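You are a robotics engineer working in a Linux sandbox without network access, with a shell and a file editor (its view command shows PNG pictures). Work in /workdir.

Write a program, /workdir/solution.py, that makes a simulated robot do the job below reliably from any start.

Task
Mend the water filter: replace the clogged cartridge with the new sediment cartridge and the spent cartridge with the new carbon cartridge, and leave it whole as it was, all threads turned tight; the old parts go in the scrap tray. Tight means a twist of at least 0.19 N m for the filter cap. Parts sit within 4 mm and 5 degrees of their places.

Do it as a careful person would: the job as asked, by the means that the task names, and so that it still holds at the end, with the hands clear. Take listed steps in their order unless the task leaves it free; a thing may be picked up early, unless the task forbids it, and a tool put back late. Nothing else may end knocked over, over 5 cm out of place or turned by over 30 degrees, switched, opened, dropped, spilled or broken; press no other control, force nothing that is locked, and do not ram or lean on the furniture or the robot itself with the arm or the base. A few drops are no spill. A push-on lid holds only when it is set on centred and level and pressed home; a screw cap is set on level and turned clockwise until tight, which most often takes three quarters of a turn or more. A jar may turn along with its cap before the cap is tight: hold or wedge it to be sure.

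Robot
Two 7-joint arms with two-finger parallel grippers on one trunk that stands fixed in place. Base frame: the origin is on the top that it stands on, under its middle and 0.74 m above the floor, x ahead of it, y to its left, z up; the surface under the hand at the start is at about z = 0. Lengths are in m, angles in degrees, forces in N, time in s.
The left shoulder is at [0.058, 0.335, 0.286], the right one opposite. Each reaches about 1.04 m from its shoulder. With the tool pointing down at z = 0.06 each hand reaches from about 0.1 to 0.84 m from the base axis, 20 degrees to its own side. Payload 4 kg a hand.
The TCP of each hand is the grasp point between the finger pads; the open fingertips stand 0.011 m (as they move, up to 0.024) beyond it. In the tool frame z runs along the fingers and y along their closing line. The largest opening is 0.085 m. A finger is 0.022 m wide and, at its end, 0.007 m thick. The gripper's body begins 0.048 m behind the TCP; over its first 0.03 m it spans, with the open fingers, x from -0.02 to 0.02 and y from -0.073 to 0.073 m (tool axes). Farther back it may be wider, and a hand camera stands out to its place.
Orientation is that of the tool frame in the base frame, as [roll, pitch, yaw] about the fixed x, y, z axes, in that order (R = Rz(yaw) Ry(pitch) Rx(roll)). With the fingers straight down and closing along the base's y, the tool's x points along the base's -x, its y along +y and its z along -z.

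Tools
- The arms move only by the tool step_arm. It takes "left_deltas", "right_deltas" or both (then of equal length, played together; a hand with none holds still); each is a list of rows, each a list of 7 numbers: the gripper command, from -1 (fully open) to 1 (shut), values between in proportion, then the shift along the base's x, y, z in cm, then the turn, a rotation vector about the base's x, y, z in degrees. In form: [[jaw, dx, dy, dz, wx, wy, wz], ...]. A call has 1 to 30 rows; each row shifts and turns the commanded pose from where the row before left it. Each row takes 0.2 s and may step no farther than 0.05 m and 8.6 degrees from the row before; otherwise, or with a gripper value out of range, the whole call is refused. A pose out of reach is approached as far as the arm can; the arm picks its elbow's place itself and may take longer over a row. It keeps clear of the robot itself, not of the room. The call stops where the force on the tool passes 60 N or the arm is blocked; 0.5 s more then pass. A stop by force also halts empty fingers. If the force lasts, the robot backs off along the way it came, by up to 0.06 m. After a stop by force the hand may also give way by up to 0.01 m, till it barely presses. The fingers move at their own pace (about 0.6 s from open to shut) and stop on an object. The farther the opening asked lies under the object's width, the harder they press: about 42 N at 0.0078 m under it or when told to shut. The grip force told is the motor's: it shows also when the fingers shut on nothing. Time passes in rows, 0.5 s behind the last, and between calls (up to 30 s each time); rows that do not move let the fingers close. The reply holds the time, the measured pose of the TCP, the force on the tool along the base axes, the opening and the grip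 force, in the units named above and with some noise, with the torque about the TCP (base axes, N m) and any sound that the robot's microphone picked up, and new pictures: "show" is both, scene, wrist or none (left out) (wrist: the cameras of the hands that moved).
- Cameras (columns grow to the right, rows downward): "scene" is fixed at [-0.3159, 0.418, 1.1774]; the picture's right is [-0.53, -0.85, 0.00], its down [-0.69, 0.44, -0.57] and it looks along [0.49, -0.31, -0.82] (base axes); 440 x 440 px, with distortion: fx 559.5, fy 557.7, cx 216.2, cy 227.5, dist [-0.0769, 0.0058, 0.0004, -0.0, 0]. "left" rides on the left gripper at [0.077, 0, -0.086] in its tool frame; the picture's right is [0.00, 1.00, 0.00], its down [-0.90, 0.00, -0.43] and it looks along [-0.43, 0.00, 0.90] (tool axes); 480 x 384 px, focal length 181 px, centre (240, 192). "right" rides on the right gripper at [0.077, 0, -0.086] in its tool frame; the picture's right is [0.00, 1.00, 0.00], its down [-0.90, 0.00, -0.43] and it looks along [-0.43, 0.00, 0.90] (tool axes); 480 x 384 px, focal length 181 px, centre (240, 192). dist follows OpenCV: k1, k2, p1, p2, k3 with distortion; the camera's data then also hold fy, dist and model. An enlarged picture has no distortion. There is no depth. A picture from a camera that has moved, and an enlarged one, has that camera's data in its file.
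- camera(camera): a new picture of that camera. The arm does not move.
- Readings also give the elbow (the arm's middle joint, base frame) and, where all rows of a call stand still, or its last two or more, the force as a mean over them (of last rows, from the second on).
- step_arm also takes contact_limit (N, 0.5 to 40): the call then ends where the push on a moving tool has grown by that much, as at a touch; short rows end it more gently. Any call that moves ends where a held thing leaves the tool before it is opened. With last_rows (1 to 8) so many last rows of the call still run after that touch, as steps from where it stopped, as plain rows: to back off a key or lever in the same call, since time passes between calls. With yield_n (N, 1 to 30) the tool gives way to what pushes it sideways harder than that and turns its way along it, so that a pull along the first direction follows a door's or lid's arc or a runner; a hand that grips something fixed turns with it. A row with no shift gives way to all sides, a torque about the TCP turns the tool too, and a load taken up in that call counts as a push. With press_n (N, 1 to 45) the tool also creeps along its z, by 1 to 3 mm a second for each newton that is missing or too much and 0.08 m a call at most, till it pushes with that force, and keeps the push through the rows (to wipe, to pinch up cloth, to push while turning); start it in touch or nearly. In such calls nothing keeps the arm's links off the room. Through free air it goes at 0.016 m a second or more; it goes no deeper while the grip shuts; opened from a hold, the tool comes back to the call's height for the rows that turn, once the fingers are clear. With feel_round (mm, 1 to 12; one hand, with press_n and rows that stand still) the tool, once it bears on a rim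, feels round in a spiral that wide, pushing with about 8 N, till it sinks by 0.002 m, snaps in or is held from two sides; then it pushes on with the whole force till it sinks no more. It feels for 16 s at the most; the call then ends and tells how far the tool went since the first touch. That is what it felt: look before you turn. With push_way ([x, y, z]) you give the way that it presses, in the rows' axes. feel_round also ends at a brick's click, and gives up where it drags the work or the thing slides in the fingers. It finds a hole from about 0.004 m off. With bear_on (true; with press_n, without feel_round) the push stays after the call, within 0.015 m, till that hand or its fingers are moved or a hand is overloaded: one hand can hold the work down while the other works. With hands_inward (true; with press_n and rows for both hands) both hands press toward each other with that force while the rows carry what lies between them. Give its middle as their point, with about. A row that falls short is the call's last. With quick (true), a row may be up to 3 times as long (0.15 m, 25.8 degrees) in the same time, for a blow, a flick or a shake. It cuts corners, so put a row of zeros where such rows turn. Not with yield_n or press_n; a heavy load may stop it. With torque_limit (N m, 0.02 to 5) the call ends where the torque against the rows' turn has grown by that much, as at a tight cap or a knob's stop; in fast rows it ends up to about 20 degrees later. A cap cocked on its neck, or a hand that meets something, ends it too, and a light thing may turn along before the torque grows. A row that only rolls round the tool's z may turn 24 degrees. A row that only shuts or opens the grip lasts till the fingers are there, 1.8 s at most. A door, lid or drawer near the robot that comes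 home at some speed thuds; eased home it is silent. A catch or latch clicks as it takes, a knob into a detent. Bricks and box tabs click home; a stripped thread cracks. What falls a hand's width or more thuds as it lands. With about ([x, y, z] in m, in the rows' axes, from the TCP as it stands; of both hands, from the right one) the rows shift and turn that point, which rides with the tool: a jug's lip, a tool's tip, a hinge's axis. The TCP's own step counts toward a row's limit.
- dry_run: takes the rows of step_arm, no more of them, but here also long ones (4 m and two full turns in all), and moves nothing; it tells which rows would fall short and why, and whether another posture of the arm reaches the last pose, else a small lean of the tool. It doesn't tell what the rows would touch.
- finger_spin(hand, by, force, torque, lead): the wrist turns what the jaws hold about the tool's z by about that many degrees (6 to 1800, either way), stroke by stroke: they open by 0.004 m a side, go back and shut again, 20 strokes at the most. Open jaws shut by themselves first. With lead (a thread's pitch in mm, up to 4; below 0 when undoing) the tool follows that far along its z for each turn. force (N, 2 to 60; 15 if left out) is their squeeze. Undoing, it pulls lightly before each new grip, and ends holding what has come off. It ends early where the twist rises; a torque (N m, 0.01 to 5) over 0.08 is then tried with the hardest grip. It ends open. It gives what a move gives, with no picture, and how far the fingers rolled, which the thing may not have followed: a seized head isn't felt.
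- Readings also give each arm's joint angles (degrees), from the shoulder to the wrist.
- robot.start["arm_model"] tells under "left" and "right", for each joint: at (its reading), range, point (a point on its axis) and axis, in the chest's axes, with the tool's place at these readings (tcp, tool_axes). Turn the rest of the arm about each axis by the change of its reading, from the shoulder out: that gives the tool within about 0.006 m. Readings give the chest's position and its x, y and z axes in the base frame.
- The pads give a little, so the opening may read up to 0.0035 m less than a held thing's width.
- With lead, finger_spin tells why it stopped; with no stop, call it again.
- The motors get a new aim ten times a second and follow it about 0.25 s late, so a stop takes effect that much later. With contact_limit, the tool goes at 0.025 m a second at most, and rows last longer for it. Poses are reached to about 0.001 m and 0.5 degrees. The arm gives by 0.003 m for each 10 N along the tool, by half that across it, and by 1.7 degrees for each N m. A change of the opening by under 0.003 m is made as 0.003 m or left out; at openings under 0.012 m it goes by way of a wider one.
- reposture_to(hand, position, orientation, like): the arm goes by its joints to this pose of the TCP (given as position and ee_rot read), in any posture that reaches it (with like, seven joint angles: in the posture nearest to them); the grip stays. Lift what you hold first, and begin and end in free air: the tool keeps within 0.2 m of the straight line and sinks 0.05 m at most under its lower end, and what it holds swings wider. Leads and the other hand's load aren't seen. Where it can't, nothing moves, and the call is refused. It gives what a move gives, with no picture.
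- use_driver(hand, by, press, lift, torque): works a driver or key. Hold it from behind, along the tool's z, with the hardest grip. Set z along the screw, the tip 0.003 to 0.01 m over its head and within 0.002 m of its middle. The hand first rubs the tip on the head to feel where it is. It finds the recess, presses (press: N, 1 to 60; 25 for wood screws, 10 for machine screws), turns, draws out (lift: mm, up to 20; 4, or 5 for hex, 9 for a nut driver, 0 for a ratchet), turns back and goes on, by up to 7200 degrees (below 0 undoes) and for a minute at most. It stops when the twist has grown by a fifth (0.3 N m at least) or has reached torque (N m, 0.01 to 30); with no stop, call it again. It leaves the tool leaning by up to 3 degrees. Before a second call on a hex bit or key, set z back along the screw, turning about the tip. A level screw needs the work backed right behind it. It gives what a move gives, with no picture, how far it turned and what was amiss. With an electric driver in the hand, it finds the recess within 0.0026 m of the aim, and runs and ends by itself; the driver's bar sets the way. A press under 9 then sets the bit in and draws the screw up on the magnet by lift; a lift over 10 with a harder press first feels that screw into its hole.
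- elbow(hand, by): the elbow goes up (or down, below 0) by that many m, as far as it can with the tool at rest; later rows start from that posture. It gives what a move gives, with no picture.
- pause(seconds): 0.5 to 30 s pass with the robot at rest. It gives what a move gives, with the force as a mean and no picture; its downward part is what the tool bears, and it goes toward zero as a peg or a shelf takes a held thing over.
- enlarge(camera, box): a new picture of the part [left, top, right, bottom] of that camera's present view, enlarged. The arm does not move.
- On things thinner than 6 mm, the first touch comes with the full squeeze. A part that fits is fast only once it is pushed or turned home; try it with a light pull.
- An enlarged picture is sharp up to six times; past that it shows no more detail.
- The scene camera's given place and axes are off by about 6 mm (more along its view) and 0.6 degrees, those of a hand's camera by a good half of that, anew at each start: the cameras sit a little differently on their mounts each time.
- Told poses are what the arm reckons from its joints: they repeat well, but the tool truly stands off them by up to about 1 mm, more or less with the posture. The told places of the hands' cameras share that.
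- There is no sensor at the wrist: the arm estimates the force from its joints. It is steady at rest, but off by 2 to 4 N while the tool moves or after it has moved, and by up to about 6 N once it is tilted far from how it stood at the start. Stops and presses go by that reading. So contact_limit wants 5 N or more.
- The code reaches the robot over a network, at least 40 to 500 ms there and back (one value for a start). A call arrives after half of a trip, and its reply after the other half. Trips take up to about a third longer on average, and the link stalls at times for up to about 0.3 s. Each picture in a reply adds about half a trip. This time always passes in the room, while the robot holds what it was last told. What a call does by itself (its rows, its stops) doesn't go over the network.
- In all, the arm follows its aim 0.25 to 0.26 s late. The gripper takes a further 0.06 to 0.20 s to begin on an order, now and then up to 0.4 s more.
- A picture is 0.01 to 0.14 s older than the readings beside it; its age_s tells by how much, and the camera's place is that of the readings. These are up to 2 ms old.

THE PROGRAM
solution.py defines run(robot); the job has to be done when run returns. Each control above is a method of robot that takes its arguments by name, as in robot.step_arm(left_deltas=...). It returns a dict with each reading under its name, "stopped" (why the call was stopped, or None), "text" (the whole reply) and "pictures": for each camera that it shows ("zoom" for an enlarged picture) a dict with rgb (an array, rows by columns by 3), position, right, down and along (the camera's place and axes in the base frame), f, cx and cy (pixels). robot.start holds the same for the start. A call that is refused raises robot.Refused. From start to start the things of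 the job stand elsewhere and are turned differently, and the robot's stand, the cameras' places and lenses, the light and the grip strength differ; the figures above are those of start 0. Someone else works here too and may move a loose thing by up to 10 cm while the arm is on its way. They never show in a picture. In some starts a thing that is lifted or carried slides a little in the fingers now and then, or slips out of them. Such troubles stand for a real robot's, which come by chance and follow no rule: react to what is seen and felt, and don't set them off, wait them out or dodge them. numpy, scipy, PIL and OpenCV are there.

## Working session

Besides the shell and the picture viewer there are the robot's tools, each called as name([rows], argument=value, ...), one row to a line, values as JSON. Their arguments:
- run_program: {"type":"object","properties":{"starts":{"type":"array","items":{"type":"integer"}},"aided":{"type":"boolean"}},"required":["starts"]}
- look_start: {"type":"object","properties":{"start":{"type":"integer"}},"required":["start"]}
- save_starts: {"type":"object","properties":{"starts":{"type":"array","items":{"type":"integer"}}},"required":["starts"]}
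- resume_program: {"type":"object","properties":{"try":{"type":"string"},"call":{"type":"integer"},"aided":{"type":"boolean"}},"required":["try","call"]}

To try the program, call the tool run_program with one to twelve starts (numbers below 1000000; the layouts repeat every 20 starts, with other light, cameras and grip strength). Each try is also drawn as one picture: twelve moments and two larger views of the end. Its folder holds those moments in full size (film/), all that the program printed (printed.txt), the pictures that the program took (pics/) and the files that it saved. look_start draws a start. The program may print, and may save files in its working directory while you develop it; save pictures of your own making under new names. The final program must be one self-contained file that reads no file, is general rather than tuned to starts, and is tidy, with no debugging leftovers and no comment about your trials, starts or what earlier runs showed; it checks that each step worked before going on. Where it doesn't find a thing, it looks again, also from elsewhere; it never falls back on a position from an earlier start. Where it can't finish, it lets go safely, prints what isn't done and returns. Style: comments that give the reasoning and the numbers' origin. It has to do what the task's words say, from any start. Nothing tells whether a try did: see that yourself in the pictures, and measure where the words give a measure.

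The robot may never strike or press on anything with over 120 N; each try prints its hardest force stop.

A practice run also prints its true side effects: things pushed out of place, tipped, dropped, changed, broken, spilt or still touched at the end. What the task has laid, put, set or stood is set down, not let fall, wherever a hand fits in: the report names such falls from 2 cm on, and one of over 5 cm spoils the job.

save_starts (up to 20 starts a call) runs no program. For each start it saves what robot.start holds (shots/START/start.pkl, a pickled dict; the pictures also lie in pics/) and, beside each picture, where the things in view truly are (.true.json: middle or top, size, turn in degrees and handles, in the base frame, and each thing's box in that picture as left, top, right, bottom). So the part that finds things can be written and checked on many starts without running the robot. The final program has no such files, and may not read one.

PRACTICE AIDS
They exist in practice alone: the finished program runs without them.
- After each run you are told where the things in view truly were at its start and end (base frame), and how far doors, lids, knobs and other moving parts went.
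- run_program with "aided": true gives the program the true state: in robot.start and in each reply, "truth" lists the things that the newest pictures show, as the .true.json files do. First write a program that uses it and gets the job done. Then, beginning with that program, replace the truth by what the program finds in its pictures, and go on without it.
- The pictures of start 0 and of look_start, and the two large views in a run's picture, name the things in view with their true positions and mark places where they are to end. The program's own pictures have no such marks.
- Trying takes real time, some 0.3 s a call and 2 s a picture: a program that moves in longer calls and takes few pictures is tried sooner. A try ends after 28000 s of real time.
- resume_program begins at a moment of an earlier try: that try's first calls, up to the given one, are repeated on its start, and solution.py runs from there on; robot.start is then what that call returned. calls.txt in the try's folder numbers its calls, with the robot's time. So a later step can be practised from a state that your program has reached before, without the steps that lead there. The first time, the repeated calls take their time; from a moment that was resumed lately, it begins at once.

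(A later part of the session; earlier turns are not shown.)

```bash
cd /workdir && cat src/c_bench.py
```

```text
# ------------------------------------------------------------------------------------------------------------- bench

# The robot's fixed parts as columns. The mast leans backward from its foot.
MAST = np.array([[0, 0, 0.06, 0, 0.11], [-0.09, 0, 0.115, 0, 1]])
ROBOT = np.vstack([MAST, grid([0.06], [0.33, -0.33], [0.06], [0], [0.35])])
GOOD_FIT = 0.62     # a part that is there has edges under 0.7 of its outline or more
FAINT_FIT = 0.48    # what is clear or white against the plate has them under 0.6; a wrong place under up to 0.38
MOVED = 0.13        # somebody may move a thing by 0.1 m; the rest is for the error of its last place


def table(step):
    """Points all over the table, as far as the arms reach."""
    return grid(np.arange(0, 0.8, step), span(0.7, step), [0])


def disc(centre, radius):
    return np.vstack([ring(centre, UP, share * radius, 12)[0] for share in (0.3, 0.65, 1)])


class Bench:
    """What stands where, as the pictures have shown it."""

    def __init__(self):
        self.filter, self.leaflet, self.tray = self.fixtures = [make_filter(), make_leaflet(), make_tray()]
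        self.caps = [Part('first cap', ('blue',)), Part('second cap', ('blue',))]
        self.old = [Part('clogged cartridge', ('brown',), 0.0005, is_old=True),
                    Part('spent cartridge', ('grey', 'white', 'olive'), 0.0005, is_old=True)]
        self.new = [Part('sediment cartridge', ('white',), 0.0002),
                    Part('carbon cartridge', ('black', 'coal', 'green'), 0.0006)]
        self.parts = self.caps + self.old + self.new
        # The caps and old cartridges are found with the filter. Which old one is which shows once it is open.
        for housing, (cap, old) in enumerate(zip(self.caps, self.old)):
            for part, height in ((cap, CAP_HOME), (old, SEATED)):
                part.housing, part.centre, part.lost, part.measured = housing, height * UP, False, True
        self.cells = table(0.02)
        self.bare = np.zeros(len(self.cells), bool)     # the cells where wood was seen last
        self.table = np.zeros((2, 2))       # its least and its greatest x and y, as far as it has been seen

    def housing(self, number):
        return self.filter.placed(HOUSINGS)[number]

    def move_filter(self, pose):
        self.filter.pose, self.filter.lost = pose, False
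        for part in self.parts:
            if part.housing is not None:
                part.centre = at_height(self.housing(part.housing), part.centre[2])

    def fix_housing(self, number, place):
        """One housing has been measured; the filter then points from there to where the other was."""
        housings = self.filter.placed(HOUSINGS)
        housings[number] = at_height(place, 0)
        yaw = bearing(housings[0] - housings[1]) - 90
        self.move_filter(at_height(housings[number] - turn(yaw * UP) @ HOUSINGS[number], yaw))

    def housings_under(self, part):
        """The free housings that a part may have dropped into or onto. The hand goes on by up to 8 cm after a slip."""
        taken = [other.housing for other in self.parts if other.is_cap == part.is_cap]
        return [number for number in (0, 1) if number not in taken and apart(part.centre, self.housing(number)) < 0.08]

    def loose_beside(self, part):
        """The other loose parts within a hand's width of it, the nearest first."""
        loose = [it for it in self.parts if it is not part and it.housing is None and not it.lost]
        return sorted((it for it in loose if apart(it.centre, part.centre) < 0.13),
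                      key=lambda it: apart(it.centre, part.centre))

    def in_tray(self, points):
        return self.tray.within(points, TRAY_HALF - 0.015)

    def on_plate(self, points):
        return self.filter.within(points, PLATE_HALF, PLATE_AHEAD)

    def restings(self, part, places):
        """The poses in which a part may rest at these places, as (centres, axes): standing, and lying."""
        heights = TRAY_FLOOR * self.in_tray(places) + PLATE_TOP * self.on_plate(places)
        grounds = np.column_stack([places[:, :2], heights])
        ways = turn(np.outer(range(0, 180, 15), UP)) @ [1.0, 0, 0]
        return [(grounds + part.half * UP, UP),
                (np.repeat(grounds + part.radius * UP, len(ways), 0), np.tile(ways, (len(places), 1)))]

    def columns(self, without=None):
        """The room that the known things take, the robot aside."""
        things = self.fixtures + [part for part in self.parts if part.housing is None or not self.filter.lost]
        return np.vstack([np.empty((0, 5))] + [it.columns() for it in things if not it.lost and it is not without])

    def free_places(self, part, near):
        """Places on bare table where a hand has room round the part, the nearest first."""
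        places = self.cells[self.bare & (self.cells[:, 0] > 0.17) & (apart(self.cells[:, None], ROBOT).min(1) > 0.2)]
        places = places[np.argsort(apart(places, near))]
        # Besides the room for the fingers, 5 cm to anything that is not wood keeps it off the table's edge.
        places = places[apart(places[:, None], self.cells[~self.bare]).min(1) > 0.05]
        spheres = np.column_stack([places, np.full(len(places), part.radius)])
        return places[gaps(spheres, np.vstack([self.columns(part), ROBOT])) > 0.06]

    def tray_places(self):
        """Toward the tray's corners, which leaves the hand room for a second cartridge."""
        return self.tray.placed(np.vstack([grid([out, -out], [-out, out], [TRAY_FLOOR]) for out in (0.045, 0.06)]))

    def room_at_sides(self, spheres):
        """How near the spheres come to the mast, or to the wall that may stand at the table's far edge."""
        return min(gaps(spheres, MAST).min(), self.table[1, 0] - np.max(spheres[:, 0] + spheres[:, 3]))

    def update(self, view, skipped=()):
        """Takes from a wide picture whatever it tells, but nothing about the skipped parts."""
        self.measure_table(view)
        # The filter, which its caps mark, has to be known before anything else is looked for. Otherwise its plate may
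        # pass for the leaflet, and a cartridge seen through a housing for a loose one.
        for fixture in self.fixtures:
            if fixture is self.filter or not self.filter.lost:
                view.cover(np.vstack([self.columns(fixture), ROBOT]), 0.004)
                self.track_fixture(fixture, view)
        for part in self.parts:
            if part.housing is None and part not in skipped and not self.filter.lost:
                self.cover_others(view, part)
                self.track_part(part, view)
        view.cover(np.vstack([self.columns(), ROBOT]), 0.008)
        wood, seen = view.share(('wood',), self.cells[:, None])
        self.bare[seen > 0] = wood[seen > 0] > 0

    def measure_table(self, view):
        wooden = np.sort(self.cells[view.share(('wood',), self.cells[:, None])[0] > 0, :2], axis=0)
        if len(wooden) > 10:        # a few cells may be strays
            self.table = np.array([np.minimum(self.table[0], wooden[4]), np.maximum(self.table[1], wooden[-5])])

    def track_fixture(self, fixture, view):
        """In the right place the likeness is about 0.8 or more, and it drops by 0.3 for each centimetre."""
        present = 0 if fixture.lost else fixture.likeness(view, fixture.pose)
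        gain = 0.25 if fixture is self.filter else 0.1      # the filter's place is measured better by its housings
        if not present < 1 - gain:
            return
        places = self.cells if fixture.lost else self.cells[apart(self.cells, fixture.pose) < MOVED]
        likeness, pose = fixture.search(view, (places[:, None] + np.outer(fixture.turns, UP)).reshape(-1, 3))
        if likeness < max(present + gain, fixture.enough):
            return
        if fixture is not self.filter:
            fixture.pose, fixture.lost = pose, False
        elif self.is_filter(view, pose):
            self.move_filter(pose)

    def is_filter(self, view, pose):
        """Whether a white patch is the filter in a new place. A lost one is known by the caps that are on, or else by
        being near where it was."""
        feet = self.filter.placed(HOUSINGS, pose)
        if not self.filter.lost:    # glare on the table widens the patch by up to a centimetre
            return apart(feet, self.filter.placed(HOUSINGS)).max() > 0.015
        tops = [disc(at_height(feet[cap.housing], cap.centre[2] + cap.half / 2), CAP_RADIUS / 2)
                for cap in self.caps if cap.housing is not None and not cap.lost]
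        if not tops:
            return apart(pose, self.filter.pose) < MOVED
        return np.min(view.share(('blue',), np.array(tops))) > 0.7

    def cover_others(self, view, part):
        """Leaves in sight where the part may be. It can be told from the plate and the tray unless it is white."""
        columns = np.vstack([self.columns(part), ROBOT])
        view.cover(columns[(columns[:, 4] > TRAY_RIM) | ('white' in part.colours)], 0.008)

    def track_part(self, part, view):
        """In the right place the likeness is over 0.7. An old cartridge shows too little colour from above."""
        present = 0 if part.lost else part.likeness(view, part.centre, part.axis)
        if not present < (0.3 if part.measured else 0.75) or part.is_old and not part.lost:
            return
        places = table(0.008)
        places = places[np.all((places[:, :2] >= self.table[0]) & (places[:, :2] <= self.table[1]), 1)]
        if not part.lost:
            places = places[apart(places, part.centre) < MOVED]
        standing, lying = self.restings(part, places)
        found = [part.search(view, *standing)]
        if part.centre is not None and (part.lost or part.lying):
            # It may have fallen. Seen aslant, standing and lying look alike, and standing is the likelier.
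            likeness, centre, axis = part.search(view, *lying)
            found.append((likeness - 0.05, centre, axis))
        likeness, centre, axis = max(found, key=lambda result: result[0])
        if likeness > max(present + 0.15, 0.6):
            part.centre, part.axis, part.lost, part.measured = centre, axis, False, False

    def measure_mouth(self, number, zoom, held):
        """Measures an open housing past the held part. Tells whether it was there."""
        foot, reach, hidden = self.housing(number), 0.014, held.columns()
        zoom.cover(hidden, 0.0015)
        for part in self.parts:
            # A cartridge in it has far stronger edges than clear plastic. The housing is within its play.
            if part.housing == number:
                quality, centre, _ = part.fit(zoom, reach)
                if quality < FAINT_FIT:
                    return False
                foot, reach = at_height(centre, 0), BORE_RADIUS - CARTRIDGE_RADIUS
                zoom.cover(np.vstack([hidden, [*foot[:2], CARTRIDGE_RADIUS, NECK_TOP, SEATED_TOP]]), 0.0015)
        feet = foot + offsets(span(reach, 0.001), span(reach, 0.001), [0])
        quality, foot, _ = zoom.fit(mouth_outline, feet, UP, (0.002, 0.002, 0.0002))
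        if quality > FAINT_FIT:
            self.fix_housing(number, foot)
        return quality > FAINT_FIT

    def examine(self, part, wide, zoom):
        """Settles how a loose part rests: as it is thought to, or standing or lying where its colours are."""
        self.cover_others(wide, part)
        places = part.centre + offsets(span(0.06, 0.005), span(0.06, 0.005), [0])
        poses = [(part.centre, part.axis)] + [part.search(wide, *poses)[1:] for poses in self.restings(part, places)]
        if part.is_cap:
            poses += [(centre, -axis) for centre, axis in poses[1:]]
        guesses = [copy(part) for _ in poses]
        for guess, pose in zip(guesses, poses):
            guess.centre, guess.axis = pose
        (quality, *pose), guess = max(((guess.fit(zoom, 0.01), guess) for guess in guesses), key=lambda x: x[0][0])
        if quality < GOOD_FIT:
            part.lost = True
            return
        part.centre, part.axis = guess.centre, guess.axis
        part.settle(*pose)
        if part.is_cap and not part.lying:
            part.axis = -UP if part.open_upward(zoom) else UP
```

```bash
cd /workdir && cat src/d_job.py | sed -n 1,380p
```

```text
# --------------------------------------------------------------------------------------------------------------- job

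STROKE = 282            # twelve rows of 23.5 degrees, within the wrist's range
TIGHT = 0.4             # N m: twice the twist asked for, as the wrist's estimate of it is rough
LOOKOUT = 0.38          # a height over everything; a picture from there takes in 0.45 by 1.1 m
VIEWPOINTS = [(0.28, 0.15), (0.28, -0.15), (0.35, 0.42), (0.35, -0.42), (0.5, 0.2), (0.5, -0.2), (0.18, 0.0),
              (0.2, 0.56), (0.2, -0.56)]
TURNS = [0] + [side * angle for angle in range(20, 121, 20) for side in (1, -1)]    # of the wrist, the least first

Way = namedtuple('Way', 'arm pose opening')


def carrying_height(part):
    """The TCP's height at which the fingers and their load pass over the housings."""
    return 0.32 if part and not part.is_cap else 0.24


def just_clear(part):
    """An opening that leaves 7 mm on each side of the part."""
    return 2 * part.radius + 0.014


def grasp_pose(part, axes):
    """A standing cap is taken just over its middle, a cartridge by the end that stands out of a housing. What lies is
    taken square on, high enough for the fingers to clear the table, and by a leaning hand at the same places."""
    if not part.lying:
        return Pose(part.centre + (0.006 if part.is_cap else part.half - 0.002) * UP, axes)
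    across = np.cross(UP, part.axis)
    axes = turn(swing(axes[:, 1], np.sign(across @ axes[:, 1]) * across)) @ axes
    toward_wrist = -(part.axis @ axes[:, 2]) * part.axis    # about 0.7 long at the full lean
    point = part.centre + (0.009 if part.is_cap else 0.068) * toward_wrist
    return Pose(point + max(0, FINGER_REACH + 0.002 - part.radius) * UP, axes)


def cramped(way, part):
    """For a narrow place: like this grasp of a lying part, but anywhere along it and 6 mm higher, where the fingertips
    still come 9 mm under its axis. They need next to no play, since it rolls aside from one that brushes it."""
    shifts = offsets(span(part.half - 0.018, 0.022), span(0.003, 0.003)) @ [part.axis, np.cross(UP, part.axis)]
    middle = level_with(Pose(part.centre, way.pose.axes), way.pose.position[2] + 0.006)
    return [Way(way.arm, moved(middle, shift), 2 * part.radius + 0.005) for shift in shifts]


def tilt_left(part, axes):
    """How far from upright the part has to be put down from this grasp."""
    return abs(resting(part.axis_in(axes))[0])


def serves(arm, places):
    """Whether the arm can lower a part onto one of these places."""
    return any(all(arm.reaches(Pose(at_height(place, z), tool_axes(arm.heading(place)))) for z in (0.125, 0.32))
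               for place in places)


class Job:
    def __init__(self, robot):
        self.robot = robot
        self.bench = Bench()
        self.arms = [Arm(robot, 'left'), Arm(robot, 'right')]
        self.homes = [0, 1]     # the housings of the clogged and of the spent cartridge
        self.searches = 0
        self.chosen, self.troubled = [], []     # the ways that were chosen, and those that ended in trouble

    # Getting about

    def cross(self, arm, goal):
        """Straight up, across at the lowest height that clears everything by 2 cm, and straight down. It may pass
        the mast and the wall about as closely as it does at its ends. Tells whether there was such a way."""
        columns = self.bench.columns(arm.held)
        for height in np.arange(carrying_height(arm.held), 0.5, 0.03):
            start, end = (level_with(pose, max(pose.position[2], height)) for pose in (arm.aim, goal))
            swept = [arm.spheres(pose, arm.opening) for pose in arm.path(start, end, 0.03)]
            sides = [self.bench.room_at_sides(spheres) for spheres in swept]
            if (arm.reaches(end, most_roll=160) and min(sides) > min(0.025, sides[0], sides[-1]) - 0.005
                    and gaps(np.vstack(swept), np.vstack([columns, ROBOT[:1]])).min() > 0.02):
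                arm.move(start)
                arm.move(end, step=0.03 if arm.held else 0.045)
                arm.move(goal)
                return True
        return False

    def go(self, arm, goal):
        """Directly, or else with 6 cm more room to the wall at its ends and by the open middle of its own side."""
        middle = np.array([0.35, 0.25 * arm.sign, LOOKOUT])
        first, last = (moved(pose, [-0.06, 0, 0]) for pose in (arm.aim, goal))
        detours = [level_with(pose, max(pose.position[2], carrying_height(arm.held)))
                   for pose in (first, Pose(middle, tool_axes(arm.heading(middle))), last)]
        while not self.cross(arm, goal):
            if not detours:
                raise Trouble(f'the {arm.side} arm has no free way')
            self.cross(arm, detours.pop(0))

    def straighten(self, arm, outward):
        """Takes the hand to 0.4 m from its shoulder, turned so far to its own side, and there the arm into its plainest
        posture: the elbow up and nothing wound."""
        yaw = float(arm.sign * outward)
        place = at_height(arm.shoulder + turn(yaw * UP) @ [0.4, 0, 0], LOOKOUT)
        self.go(arm, Pose(place, tool_axes(yaw)))
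        arm.command('reposture_to', position=place.tolist(), orientation=[180, 0, yaw],
                    like=[-outward, 12, 0, 78, 0, 90, 0])

    def unwind(self, arm):
        """On the side that takes the first joint away from its end."""
        self.straighten(arm, 35 if arm.winding > 0 else -35)

    def park(self, arm):
        """Out of the other arm's way."""
        if not arm.parked:
            if arm.needs_unwinding:
                self.unwind(arm)
            self.straighten(arm, 52)
            arm.parked = True

    def travel(self, arm, goal):
        for other in self.arms:
            if other is not arm:
                self.park(other)
        if not arm.needs_unwinding:
            self.go(arm, goal)
        if arm.needs_unwinding:
            self.unwind(arm)
            self.go(arm, goal)

    def choose(self, ways, part=None, loaded=False, least=-0.002):
        """The first of these ways that leaves the hand 2 cm of room, or else the one with the most, or None. The least
        room is under zero since the spheres and columns are a little larger than the things. The arm has to reach
        the way from above. One that has ended in trouble before is the last resort."""
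        columns = np.vstack([self.bench.columns(part), ROBOT])
        best, most = None, least
        for way in ways:
            arm, pose, opening = way
            if not (arm.reaches(pose) and arm.reaches(level_with(pose, max(pose.position[2], carrying_height(part))))):
                continue
            hand = arm.spheres(pose, opening) if loaded else hand_spheres(pose, opening)
            # The housing that the hand works at is no obstacle, nor is the plate round it.
            worked_at = (apart(columns, pose.position) < 0.045) & (pose.position[2] > NECK_TOP)
            room = min(gaps(hand, columns[~worked_at]).min(), self.bench.room_at_sides(hand))
            if any(arm is old.arm and apart(pose.position, old.pose.position) < 0.01
                   and np.allclose(pose.axes, old.pose.axes, atol=0.1) for old in self.troubled):
                room = min(room, 0)
            if room > most:
                best, most = way, room
            if room > 0.02:
                break
        self.chosen = [best] if best else []
        return best

    def effort(self, arm, place):
        """In degrees of the wrist's turn: one for each centimetre of reach, and 20 for changing arms."""
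        return 100 * apart(place, arm.shoulder) + 20 * arm.parked

    # Looking

    def look(self, arm, skipped=None):
        view = arm.view()
        self.bench.update(view, [skipped, *(other.held for other in self.arms)])
        return view

    def look_round(self, things, near=None):
        """From one viewpoint after another, till these things are seen. Each search begins with another turn of
        the camera, so that a wrong find is not made twice."""
        places = VIEWPOINTS if near is None else sorted([near[:2], *VIEWPOINTS], key=partial(apart, near))
        self.searches += 1
        for yaw, place in product(np.roll([70, -70, 0], self.searches), places):
            if not any(thing.lost for thing in things):
                return
            arms = sorted(self.arms, key=lambda arm: self.effort(arm, place))
            way = self.choose(Way(arm, Pose(at_height(place, LOOKOUT), tool_axes(yaw)), WIDE_OPEN) for arm in arms)
            if way:
                self.travel(way.arm, way.pose)
                self.look(way.arm)

    def locate(self, thing, last):
        if thing.lost:
            self.look_round([thing], last)
        if thing.lost:
            raise Trouble(f'the {thing.name} is not to be seen')

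    def find(self, part):
        """Makes sure that it is known where the part is and how it rests."""
        bench = self.bench
        self.locate(bench.filter, bench.filter.pose)
        last = part.centre
        for number in bench.housings_under(part) if part.lost and last is not None else []:
            part.centre = at_height(bench.housing(number), CAP_SET_ON if part.is_cap else SEATED)
            part.axis, part.housing, part.lost = UP, number, False
            with suppress(Trouble):
                self.hover(part)
                return
            part.centre, part.housing, part.lost = last, None, True
        self.locate(part, last)
        if not part.measured:
            self.examine(part)

    def examine(self, part):
        """Takes a close look at a part whose colours alone have been seen, or that has just been let go."""
        arms = sorted(self.arms, key=lambda arm: self.effort(arm, part.centre))
        place = at_height(part.centre, carrying_height(None))
        way = self.choose((Way(arm, Pose(place, tool_axes(arm.heading(place) + by, lean)), WIDE_OPEN)
                           for lean, arm, by in product(LEANS, arms, TURNS)), part)
        if not way:
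            part.lost = True
            raise Trouble(f'no hand can get at the {part.name}')
        self.travel(way.arm, way.pose)
        if part.housing is not None:
            self.sight(way.arm, part)
            return
        wide = self.look(way.arm)
        zoom = way.arm.enlarge(wide, ring(part.centre, UP, part.half + part.radius + 0.03, 12)[0])
        self.bench.examine(part, wide, zoom)
        if part.lost:
            raise Trouble(f'the {part.name} is not where it seemed to be')

    def sight(self, arm, part, rise=0.0003):
        """Measures a part that the hand is over. Its height is known to about `rise`. Returns the height seen."""
        expected, housed = part.centre, part.housing is not None
        wide = self.look(arm, part)
        if apart(part.centre, expected) > 0.025:
            raise Trouble('the filter is not where it was')
        quality, centre, axis = part.fit(arm.enlarge(wide, part.surround(0.018)), 0.014, rise)
        if quality < GOOD_FIT:
            if housed and part.measured:
                self.bench.filter.lost = True
            else:
                part.housing, part.lost, part.measured = None, True, False
            raise Trouble(f'the {part.name} is not where it was')
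        # A cartridge has play in its housing, a cap has next to none.
        if housed and (part.is_cap or apart(centre, self.bench.housing(part.housing)) > 0.004):
            self.bench.fix_housing(part.housing, centre)
        part.settle(centre, axis)
        return centre[2]

    def check_grip(self, arm, wide):
        """Measures whether the held part has slid or swung between the pads. The jaws leave it no other way."""
        part, tool, closing = arm.held, arm.pose.position, arm.pose.axes[:, 1]
        zoom, fits = arm.enlarge(wide, part.surround(0.015)), []
        for swings, tilt in (([0], 0), (span(9, 1.5), 2)):
            steps = offsets(np.arange(-16, 7) * 0.0015, span(0.003, 0.0015), swings)
            swung = turn(steps[:, 2:] * closing)
            centres = tool + swung @ (part.centre - tool) + steps[:, :1] * UP + steps[:, 1:2] * np.cross(UP, closing)
            fits.append(zoom.fit(part.outline, centres, swung @ part.axis, (0.002,) * 3, tilt))
        # A swing has to explain the picture clearly better, and under 2.5 mm is within what the picture can tell.
        has_swung = fits[1][0] > fits[0][0] + 0.1
        quality, centre, axis = fits[1] if has_swung else fits[0]
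        if quality > GOOD_FIT and (has_swung or np.linalg.norm(centre - part.centre) > 0.0025):
            part.centre, part.axis = centre, axis
            arm.hold(part)

    def sight_mouth(self, arm, number, wide):
        mouth = ring(at_height(self.bench.housing(number), NECK_TOP), UP, COLLAR_RADIUS + 0.016, 12)[0]
        if not self.bench.measure_mouth(number, arm.enlarge(wide, mouth), arm.held):
            self.bench.filter.lost = True
            raise Trouble('the housing is not where it was')

    # Taking

    def grasps(self, part, destinations=()):
        """The ways to take a part, the best first. A lean is worse than any turn of the wrist; worse still is an arm
        that has to hand the part on, and worst a grasp that cannot set it upright."""
        ways = []
        for arm in self.arms:
            heading = arm.heading(part.centre)
            effort = sum(self.effort(arm, place) for place in [part.centre, *destinations[:1]])
            effort += 450 * (not serves(arm, destinations))
            turns = wrapped(bearing(part.axis) - heading + np.array([0, 180])) if part.lying else TURNS
            for by, lean in product(turns, LEANS):
                pose = grasp_pose(part, tool_axes(heading + by, lean))
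                cost = effort + abs(by) + 10 * abs(lean) + 12 * tilt_left(part, pose.axes)
                ways += [(cost, Way(arm, pose, WIDE_OPEN)), (cost + 140, Way(arm, pose, just_clear(part)))]
        ways = [way for _, way in sorted(ways, key=lambda pair: pair[0])]
        if part.lying and not self.choose(ways, part, least=0.003):
            steep = [way for way in ways if way.opening == WIDE_OPEN and way.pose.axes[2, 2] < -0.95]
            ways += [other for way in steep for other in cramped(way, part)]
        return ways

    def hover(self, part, ways=None):
        """Brings a hand over the part, turned as it will take it, and measures the part. Returns the way chosen."""
        way = self.choose(ways or self.grasps(part), part)
        if not way:
            part.doubt()
            raise Trouble(f'no hand can get at the {part.name}')
        # At 0.19 the fingers are over anything that stands on the table.
        self.travel(way.arm, level_with(way.pose, max(way.pose.position[2] + 0.06, 0.19)))
        self.sight(way.arm, part)
        return way

    def reach_for(self, part, ways):
        """Brings open fingers round the part. Returns the arm."""
        expected = copy(part)
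        arm, (position, axes), opening = self.hover(part, ways)
        grasp = moved(grasp_pose(part, axes), position - grasp_pose(expected, axes).position)
        arm.open_to(opening)
        arm.move(level_with(grasp, arm.aim.position[2]))
        # It feels its way for as long as a finger may land on the part.
        arm.move(raised(grasp, 0.06))
        if arm.feel(-0.06, step=0.005):
            part.doubt()
            raise Trouble(f'the fingers met something on their way to the {part.name}')
        # It may have been moved meanwhile. Between wide open fingers it shows well enough to measure it again.
        if part.upright and opening == WIDE_OPEN:
            self.sight(arm, part)
            grasp = grasp_pose(part, grasp.axes)
            if apart(grasp.position, arm.aim.position) > 0.008:
                raise Trouble(f'the {part.name} is not where it was')
            arm.move(grasp)
        return arm

    @staticmethod
    def squeeze(arm, part):
        arm.open_to(0)
        if not arm.grips(part):
            part.doubt()
            raise Trouble(f'the fingers missed the {part.name}')

    def pick(self, part, destinations):
        self.find(part)
        arm = self.reach_for(part, self.grasps(part, destinations))
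        self.squeeze(arm, part)
        housing = part.housing
        arm.hold(part)
        if housing is not None and arm.tug():
            arm.held, part.housing, part.centre = None, housing, at_height(part.centre, SEATED)
            raise Trouble(f'the {part.name} is stuck')
        arm.move(level_with(arm.aim, carrying_height(part)), step=0.025)
        return arm

    def roll_clear(self, part):
        """Rolls a lying part to where it has more room, if it can. The fingertips on it go twice as far, and it passes
        under them by as much as it rolls: up to 13 of their 22 mm of width."""
        spine = part.centre + np.outer([0, 0.7, -0.7], part.half * part.axis)
        columns, spheres = np.vstack([self.bench.columns(part), ROBOT]), np.column_stack([spine, [0] * 3])
        shift = max(offsets(span(0.013, 0.004)) * np.cross(UP, part.axis),
                    key=lambda by: gaps(spheres + [*by, 0], columns).min())
        # A lean away from the obstacle gives the wrist room; with much more of it the fingertips slide off.
        ways = [Way(arm, Pose(point - (part.radius + FINGER_REACH) * axes[:, 2] - shift / 2, axes), 0.015)
                for axes in (tool_axes(bearing(side * shift), side * lean) for lean, side in product((0, 7), (1, -1)))
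                for point, arm in product(spine, self.arms)]
        ends = (self.choose([Way(arm, moved(pose, 2 * shift), opening)], part) for arm, pose, opening in ways)
        way = shift.any() and self.choose(compress(ways, ends), part)
        if not way:
            return False
        arm, pose, opening = way
        self.travel(arm, level_with(pose, carrying_height(None)))
        arm.open_to(opening)
        arm.move(raised(pose, 0.015))
        part.doubt()
        if arm.feel(-0.025):
            arm.follow([moved(arm.aim, by * shift) for by in np.linspace(0, 2, 10)], press_n=7)
            arm.move(raised(arm.aim, 0.008), step=0.002)    # a quick lift would flick it
        self.withdraw(arm)
        return True

    def make_room(self, part):
        """Where no hand has room to take a part, it is rolled clear, or else a loose one next to it is moved away."""
        for _ in range(4):
            self.find(part)
            if self.choose(self.grasps(part), part, least=0):
                return
            if not (part.lying and self.roll_clear(part)):
                beside = [other for other in self.bench.loose_beside(part) if self.choose(self.grasps(other), other)]
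                if not beside:
                    return
                away = [part.centre + 0.25 * unit(beside[0].centre - part.centre)]
                self.set_aside(self.pick(beside[0], away), away)

    def fetch(self, part, destinations):
        """Ends with the part in a hand that can put it at one of the destinations. Where a grasp is no good for that,
        the part is put on the table, as upright as can be, and taken again."""
        for _ in range(5):
            self.make_room(part)
            arm = self.pick(part, destinations)
            tilt, lean = resting(arm.grip[1])
            if serves(arm, destinations) and tilt == 0 and abs(lean) < 35:
                return arm
            self.set_aside(arm, destinations)
        raise Trouble(f'the {part.name} cannot be brought to its place')

    # Putting

    def can_be_righted(self, arm, pose):
        """Whether the held part, put down at this pose, is upright or will be more so after the next grasp."""
```

```bash
cd /workdir && cat src/d_job.py | sed -n 381,720p
```

```text
        tilt, later = tilt_left(arm.held, arm.pose.axes), copy(arm.held)
        later.centre, later.axis = pose.position + pose.axes @ arm.grip[0], pose.axes @ arm.grip[1]
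        way = tilt and self.choose(self.grasps(later), arm.held)
        return not tilt or way and tilt_left(later, way.pose.axes) < tilt

    def carry(self, arm, centres):
        """Brings the held part over the first of these places for its middle that the hand can get at, and 35 mm
        back from there, so that it does not hide the place from the camera. Returns the place."""
        poses = (arm.placing(centre, arm.heading(centre) + by) for centre, by in product(centres, TURNS))
        way = self.choose((Way(arm, pose, just_clear(arm.held)) for pose in poses
                           if arm.reaches(pose) and self.can_be_righted(arm, pose)), arm.held, loaded=True)
        if not way:
            raise Trouble(f'there is no place for the {arm.held.name}')
        position, axes = way.pose
        back = -0.035 * np.cross(UP, axes[:, 1])
        hover = Pose(at_height(position + back, carrying_height(arm.held)), axes)
        self.travel(arm, hover if arm.reaches(hover) else level_with(way.pose, hover.position[2]))
        return position + axes @ arm.grip[0]

    @staticmethod
    def lower(arm, centre, clear, slack):
        """Lowers the held part till it touches, slowly from `clear` over its place. Tells whether it has come to rest
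        there, less than `slack` too high."""
        pose = arm.placing(centre, yaw_and_lean(arm.aim.axes)[0])
        arm.move(level_with(pose, arm.aim.position[2]))
        arm.move(raised(pose, clear))
        touched = arm.feel(-clear - 0.008, step=0.005 if clear > 0.1 else 0.003)
        return touched and arm.held.centre[2] < centre[2] + slack

    @staticmethod
    def withdraw(arm):
        """Opens the fingers no more than they need, till they are over the things."""
        if not arm.asked_opening:
            arm.open_to(arm.opening + 0.015)
        arm.move(level_with(arm.aim, max(arm.aim.position[2], carrying_height(None))))
        arm.open_to(WIDE_OPEN)

    @staticmethod
    def come_free(arm, part):
        """A part may cling to a pad of the opened fingers, and would fall from a hand that just went away. So the hand
        lifts by a harmless 8 mm and looks; if the part has come along, it is put down again."""
        arm.open_to(arm.opening + 0.015)
        closing = arm.aim.axes[:, 1]
        # As it opens, a pad goes 7.5 mm aside and about 3 mm up.
        steps = offsets(span(0.009, 0.0015), np.arange(9) * 0.0015, span(0.003, 0.0015))
        centres = part.centre + steps @ [closing, UP, np.cross(UP, closing)]
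        for _ in range(5):
            arm.move(raised(arm.aim, 0.008))
            zoom = arm.enlarge(arm.view(), part.surround(0.02))
            quality, centre, _ = zoom.fit(part.outline, centres, part.axis, (0.002,) * 3)
            if quality < FAINT_FIT or centre[2] < part.centre[2] + 0.006:
                return
            arm.feel(-0.008)

    def release(self, arm, height, housing=None):
        """Lets go of a part that rests with its middle at this height, and sees from above that it has stayed."""
        part, arm.held = arm.held, None
        part.centre = place = at_height(part.centre, height)
        part.settle(place, part.axis)
        self.come_free(arm, part)
        part.housing, part.measured = housing, False
        self.withdraw(arm)
        self.find(part)
        if np.linalg.norm(part.centre - place) > 0.02:
            raise Trouble(f'the {part.name} did not stay where it was put')

    def set_down(self, arm, places, ground):
        """Puts the held part on the first of places() that is still free when it is seen from above."""
        part = arm.held
        for _ in range(4):
            up = (part.radius if abs(resting(arm.grip[1])[0]) == 90 else part.half) * UP
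            centre = self.carry(arm, places() + up)
            wide = self.look(arm)
            wide.cover(part.columns(), 0.004)
            share, seen = wide.share((ground,), disc(centre - up, part.radius + 0.012))
            if (share > 0.8 or seen < 0.2) and np.any(apart(places(), centre) < 0.012):
                self.check_grip(arm, wide)
                # It may yet slide in the fingers, by 25 mm at the most. What holds it up sooner is not the ground.
                if self.lower(arm, centre, 0.03, 0.027):
                    self.release(arm, centre[2])
                    return
            self.troubled += self.chosen
        raise Trouble(f'there is no free place for the {part.name}')

    def set_aside(self, arm, destinations=None):
        """On the table, best where an arm can take it on to a destination. If none is given, that is where it is."""
        destinations = [arm.aim.position] if destinations is None else destinations
        takers = [other for other in self.arms if serves(other, destinations)] or self.arms

        def places():
            free = self.bench.free_places(arm.held, destinations[0])
            return free[np.argsort([not any(serves(it, [place]) for it in takers) for place in free], kind='stable')]
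        self.set_down(arm, places, 'wood')

    def seat(self, part, number):
        """Puts a cartridge into a housing or a cap onto it."""
        arm = self.fetch(part, [self.bench.housing(number)])
        # How high its middle is to be, what it passes first, and how much higher it may stop: a cartridge that
        # has slid down in the fingers meets its seat early, but a cap 3 mm too high is on the neck's rim.
        height, first, slack = (CAP_SET_ON, SEATED_TOP, 0.003) if part.is_cap else (SEATED, NECK_TOP, 0.015)
        for _ in range(4):
            centre = self.carry(arm, [at_height(self.bench.housing(number), height)])
            wide = self.look(arm)
            if apart(self.bench.housing(number), centre) > 0.01:
                continue
            self.check_grip(arm, wide)
            self.sight_mouth(arm, number, wide)
            centre = at_height(self.bench.housing(number), height)
            # A cap that has slid in the fingers may have caught the thread all the same, and would lift the filter.
            if self.lower(arm, centre, first + part.half - height + 0.02, slack) or part.is_cap and arm.tug():
                self.release(arm, height, number)
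                return
            self.troubled += self.chosen
        raise Trouble(f'the {part.name} does not go into its place')

    # Threads

    def reach_to_turn(self, cap, angle):
        """Brings open fingers round a cap, with the wrist ready to turn by this angle. Returns the arm."""
        arms = sorted(self.arms, key=lambda arm: self.effort(arm, cap.centre))
        return self.reach_for(cap, [Way(arm, grasp_pose(cap, tool_axes(arm.heading(cap.centre) - angle / 2)), WIDE_OPEN)
                                    for arm in arms])

    @staticmethod
    def turn_back(arm, cap, angle):
        arm.open_to(just_clear(cap))
        if arm.roll(angle, grasp_pose(cap, arm.aim.axes).position[2] - arm.aim.position[2]):
            raise Trouble(f'the hand cannot turn round the {cap.name}')

    def unscrew(self, cap):
        """Ends with the cap in a hand, which follows the thread's rise so as not to lift the filter."""
        arm = self.reach_to_turn(cap, STROKE)
        housing, rise = cap.housing, PITCH * STROKE / 360
        for _ in range(8):
            self.squeeze(arm, cap)
            if arm.roll(STROKE, rise):
                raise Trouble(f'the {cap.name} does not turn')
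            cap.centre = cap.centre + rise * UP
            if cap.centre[2] > CAP_SET_ON:
                arm.hold(cap)
                if not arm.feel(0.004, limit=7, step=0.002):    # a light pull, half the filter's weight
                    arm.move(raised(arm.aim, 0.045), step=0.01)
                    return arm
                arm.held, cap.housing, cap.centre = None, housing, at_height(cap.centre, CAP_SET_ON)
            self.turn_back(arm, cap, -STROKE)
        raise Trouble(f'the {cap.name} does not come off')

    def screw_down(self, cap):
        """Long strokes under a light press bring it to 100 degrees short of home, short ones from there to tight."""
        arm = self.reach_to_turn(cap, -STROKE)
        left = (cap.centre[2] - CAP_HOME) / PITCH * 360 - 100
        while left > 0:
            angle = min(left, STROKE)
            self.squeeze(arm, cap)
            # The wrist's estimate wanders by 0.25 N m in a fast turn, so the limit is well over that.
            stopped = arm.roll(-angle, press_n=5, torque_limit=0.7)
            cap.centre, left = cap.centre - PITCH * angle / 360 * UP, 0 if stopped else left - angle
            if left:
                self.turn_back(arm, cap, angle)
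        spins = (arm.command('finger_spin', by=300, force=15, torque=TIGHT, lead=1000 * PITCH) for _ in range(4))
        tight = any('rose to the torque' in (reply['stopped'] or '') for reply in spins)
        arm.open_to(WIDE_OPEN)
        arm.move(raised(arm.aim, 0.06))
        # A cap that is cocked on its thread gets tight too, but up to 9 mm too high.
        cap.centre = at_height(cap.centre, CAP_HOME)
        height = self.sight(arm, cap, rise=0.008)
        cap.centre = at_height(cap.centre, np.clip(height, CAP_HOME, CAP_SET_ON))
        if not tight or height > CAP_HOME + 0.004:
            self.take_off(cap)
            raise Trouble(f'the {cap.name} did not get both tight and home')

    # The steps. Each goes on from whatever state it finds.

    def survey(self):
        bench = self.bench
        if self.searches:
            # A wrong find may hide what is missing, so a second survey starts afresh.
            for thing in bench.fixtures + bench.new:
                thing.lost = True
        else:
            # Each picture is used twice, since what one shows helps to read the other.
            for arm in 2 * self.arms:
                bench.update(View(self.robot.start['pictures'][arm.side], arm.mount, arm.opening))
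        self.look_round(bench.fixtures + bench.new)
        for thing in [bench.filter, bench.tray] + bench.new:
            self.locate(thing, None)

    def calibrate(self, arm):
        """The camera's told place is off by more than the parts' play. Seen from three sides and two heights, a
        closed cap has to stay in one place, and that gives the camera's true one."""
        bench = self.bench
        self.locate(bench.filter, bench.filter.pose)
        cap = min(bench.caps, key=lambda cap: (not serves(arm, [cap.centre]), apart(cap.centre, arm.shoulder)))
        arm.mount, sightings = np.zeros(6), []
        for turned, height in ((100, 0.33), (-20, 0.21), (-140, 0.21)):
            self.travel(arm, Pose(at_height(cap.centre, height), tool_axes(arm.heading(cap.centre) + turned)))
            wide = self.look(arm)
            wide.cover(ROBOT, 0)
            bench.fix_housing(cap.housing, cap.search(wide, *cap.nearby(0.03, 0.004))[1])
            zoom = arm.enlarge(wide, cap.surround(0.015))
            quality, centre, _ = zoom.fit(cap.outline, *cap.nearby(0.008, 0.001, 0.012), (0.004, 0.004, 0.006))
            if quality < GOOD_FIT:
                bench.filter.lost = True
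                raise Trouble(f'the {cap.name} is not where it was')
            sightings.append((zoom, centre))
        arm.mount, place = camera_mount(sightings)
        bench.fix_housing(cap.housing, place)

    def take_off(self, cap):
        self.find(cap)
        if cap.housing is not None:
            self.set_aside(self.unscrew(cap))

    def tell_apart(self):
        """The clogged cartridge is brown and the spent one olive: the redder top is the clogged one's."""
        redness = []
        for part in self.bench.old:
            self.find(part)
            view = self.hover(part, self.grasps(part, self.bench.tray_places())).arm.view()
            top = ring(at_height(part.centre, SEATED_TOP), UP, (HOLE_RADIUS + CARTRIDGE_RADIUS) / 2, 24)[0]
            redness.append(np.median(view.sample(view.tints, view.project(top))[0][:, 0]))
        if abs(redness[0] - redness[1]) < 0.1:      # they differ by about 0.26
            raise Trouble('the old cartridges look alike')
        if redness[0] < redness[1]:
            clogged, spent = self.bench.old
            clogged.housing, spent.housing, clogged.centre, spent.centre = 1, 0, spent.centre, clogged.centre
            self.homes.reverse()

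    def scrap(self, part):
        bench = self.bench
        self.locate(bench.tray, bench.tray.pose)
        self.find(part)
        if part.housing is not None or not bench.in_tray(part.centre):
            arm = self.fetch(part, bench.tray_places())
            try:
                self.set_down(arm, bench.tray_places, 'red')
            except Trouble:
                bench.tray.lost = True      # it may have been moved
                raise

    def put_in(self, part):
        number = self.homes[self.bench.new.index(part)]
        self.find(part)
        if part.housing != number:
            self.seat(part, number)

    def put_on(self, cap):
        self.find(cap)
        if cap.centre[2] > CAP_SET_ON - 0.001:      # it has dropped onto a housing, maybe askew
            self.take_off(cap)
        if cap.housing is None:
            self.seat(cap, self.bench.caps.index(cap))
        self.screw_down(cap)

    def inspect(self):
        """The old cartridges are the only loose things left, and so the only ones that may have gone astray."""
        for part in self.bench.old:
            part.measured = False
            self.scrap(part)

    def clear_away(self):
        for arm in self.arms:
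            self.park(arm)

    def steps(self):
        bench = self.bench
        return [('find the things', self.survey),
                *((f'calibrate the {arm.side} camera', partial(self.calibrate, arm)) for arm in self.arms[::-1]),
                *((f'measure the {part.name}', partial(self.find, part)) for part in bench.new),
                *((f'take off the {cap.name}', partial(self.take_off, cap)) for cap in bench.caps),
                ('tell the old cartridges apart', self.tell_apart),
                *((f'scrap the {part.name}', partial(self.scrap, part)) for part in bench.old),
                *((f'put in the {part.name}', partial(self.put_in, part)) for part in bench.new),
                *((f'screw on the {cap.name}', partial(self.put_on, cap)) for cap in bench.caps),
                ('check the scrap tray', self.inspect),
                ('take the hands away', self.clear_away)]

    def back_off(self):
        """After trouble: ends with both hands empty, open and over the things."""
        for arm in self.arms:
            if arm.held:
                self.set_aside(arm)
            elif not arm.parked:
                self.withdraw(arm)

    def let_go(self):
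        """Where there is no better place for a held part, it is put on whatever is under it."""
        for arm in self.arms:
            if arm.held:
                arm.feel(FINGER_REACH - arm.aim.position[2], step=0.005)
                arm.held = None
        self.back_off()

    def attempt(self, name, step, tries=10):
        for count in range(tries):
            try:
                if count:
                    self.back_off()
                step()
                return True
            except (Trouble, self.robot.Refused) as trouble:
                print(f'Trying to {name}: {trouble}.')
                self.troubled += self.chosen
        return False


def camera_mount(sightings):
    """The camera's shift and turn, and the cap's place, that best explain where views without them saw a closed cap."""
    def misses(numbers):
        # The mount is off by about 4 mm and 0.4 degrees. A fit is good to 0.4 mm across its view and 1.5 mm along it.
        result = [numbers[:6] / np.repeat([0.004, 0.4], 3)]
        for view, centre in sightings:
            seen = (centre - view.eye) @ view.axes
            told = (at_height(numbers[6:], CAP_HOME) - view.eye) @ view.axes
            miss = (told - numbers[:3]) @ turn(numbers[3:6]) - seen
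            along = dot(miss, unit(seen))
            result += [(miss - along * unit(seen)) / 0.0004, along / 0.0015]
        return np.concatenate(result)

    best = least_squares(misses, np.append(np.zeros(6), sightings[-1][1][:2]), x_scale='jac')
    if best.cost > 15:      # half the sum of squares; it is about 4 if nothing has moved
        raise Trouble('the filter has moved between the pictures')
    return best.x[:6], best.x[6:]


def run(robot):
    job = Job(robot)
    steps = job.steps()
    for done, (name, step) in enumerate(steps):
        if not job.attempt(name, step):
            if not job.attempt('put down what is held', job.back_off, 2):
                with suppress(Trouble, robot.Refused):
                    job.let_go()
            job.attempt('take the hands away', job.clear_away, 2)
            print('Not done: ' + ', '.join(name for name, _ in steps[done:]) + '.')
            return
    print('The filter is mended.')
```

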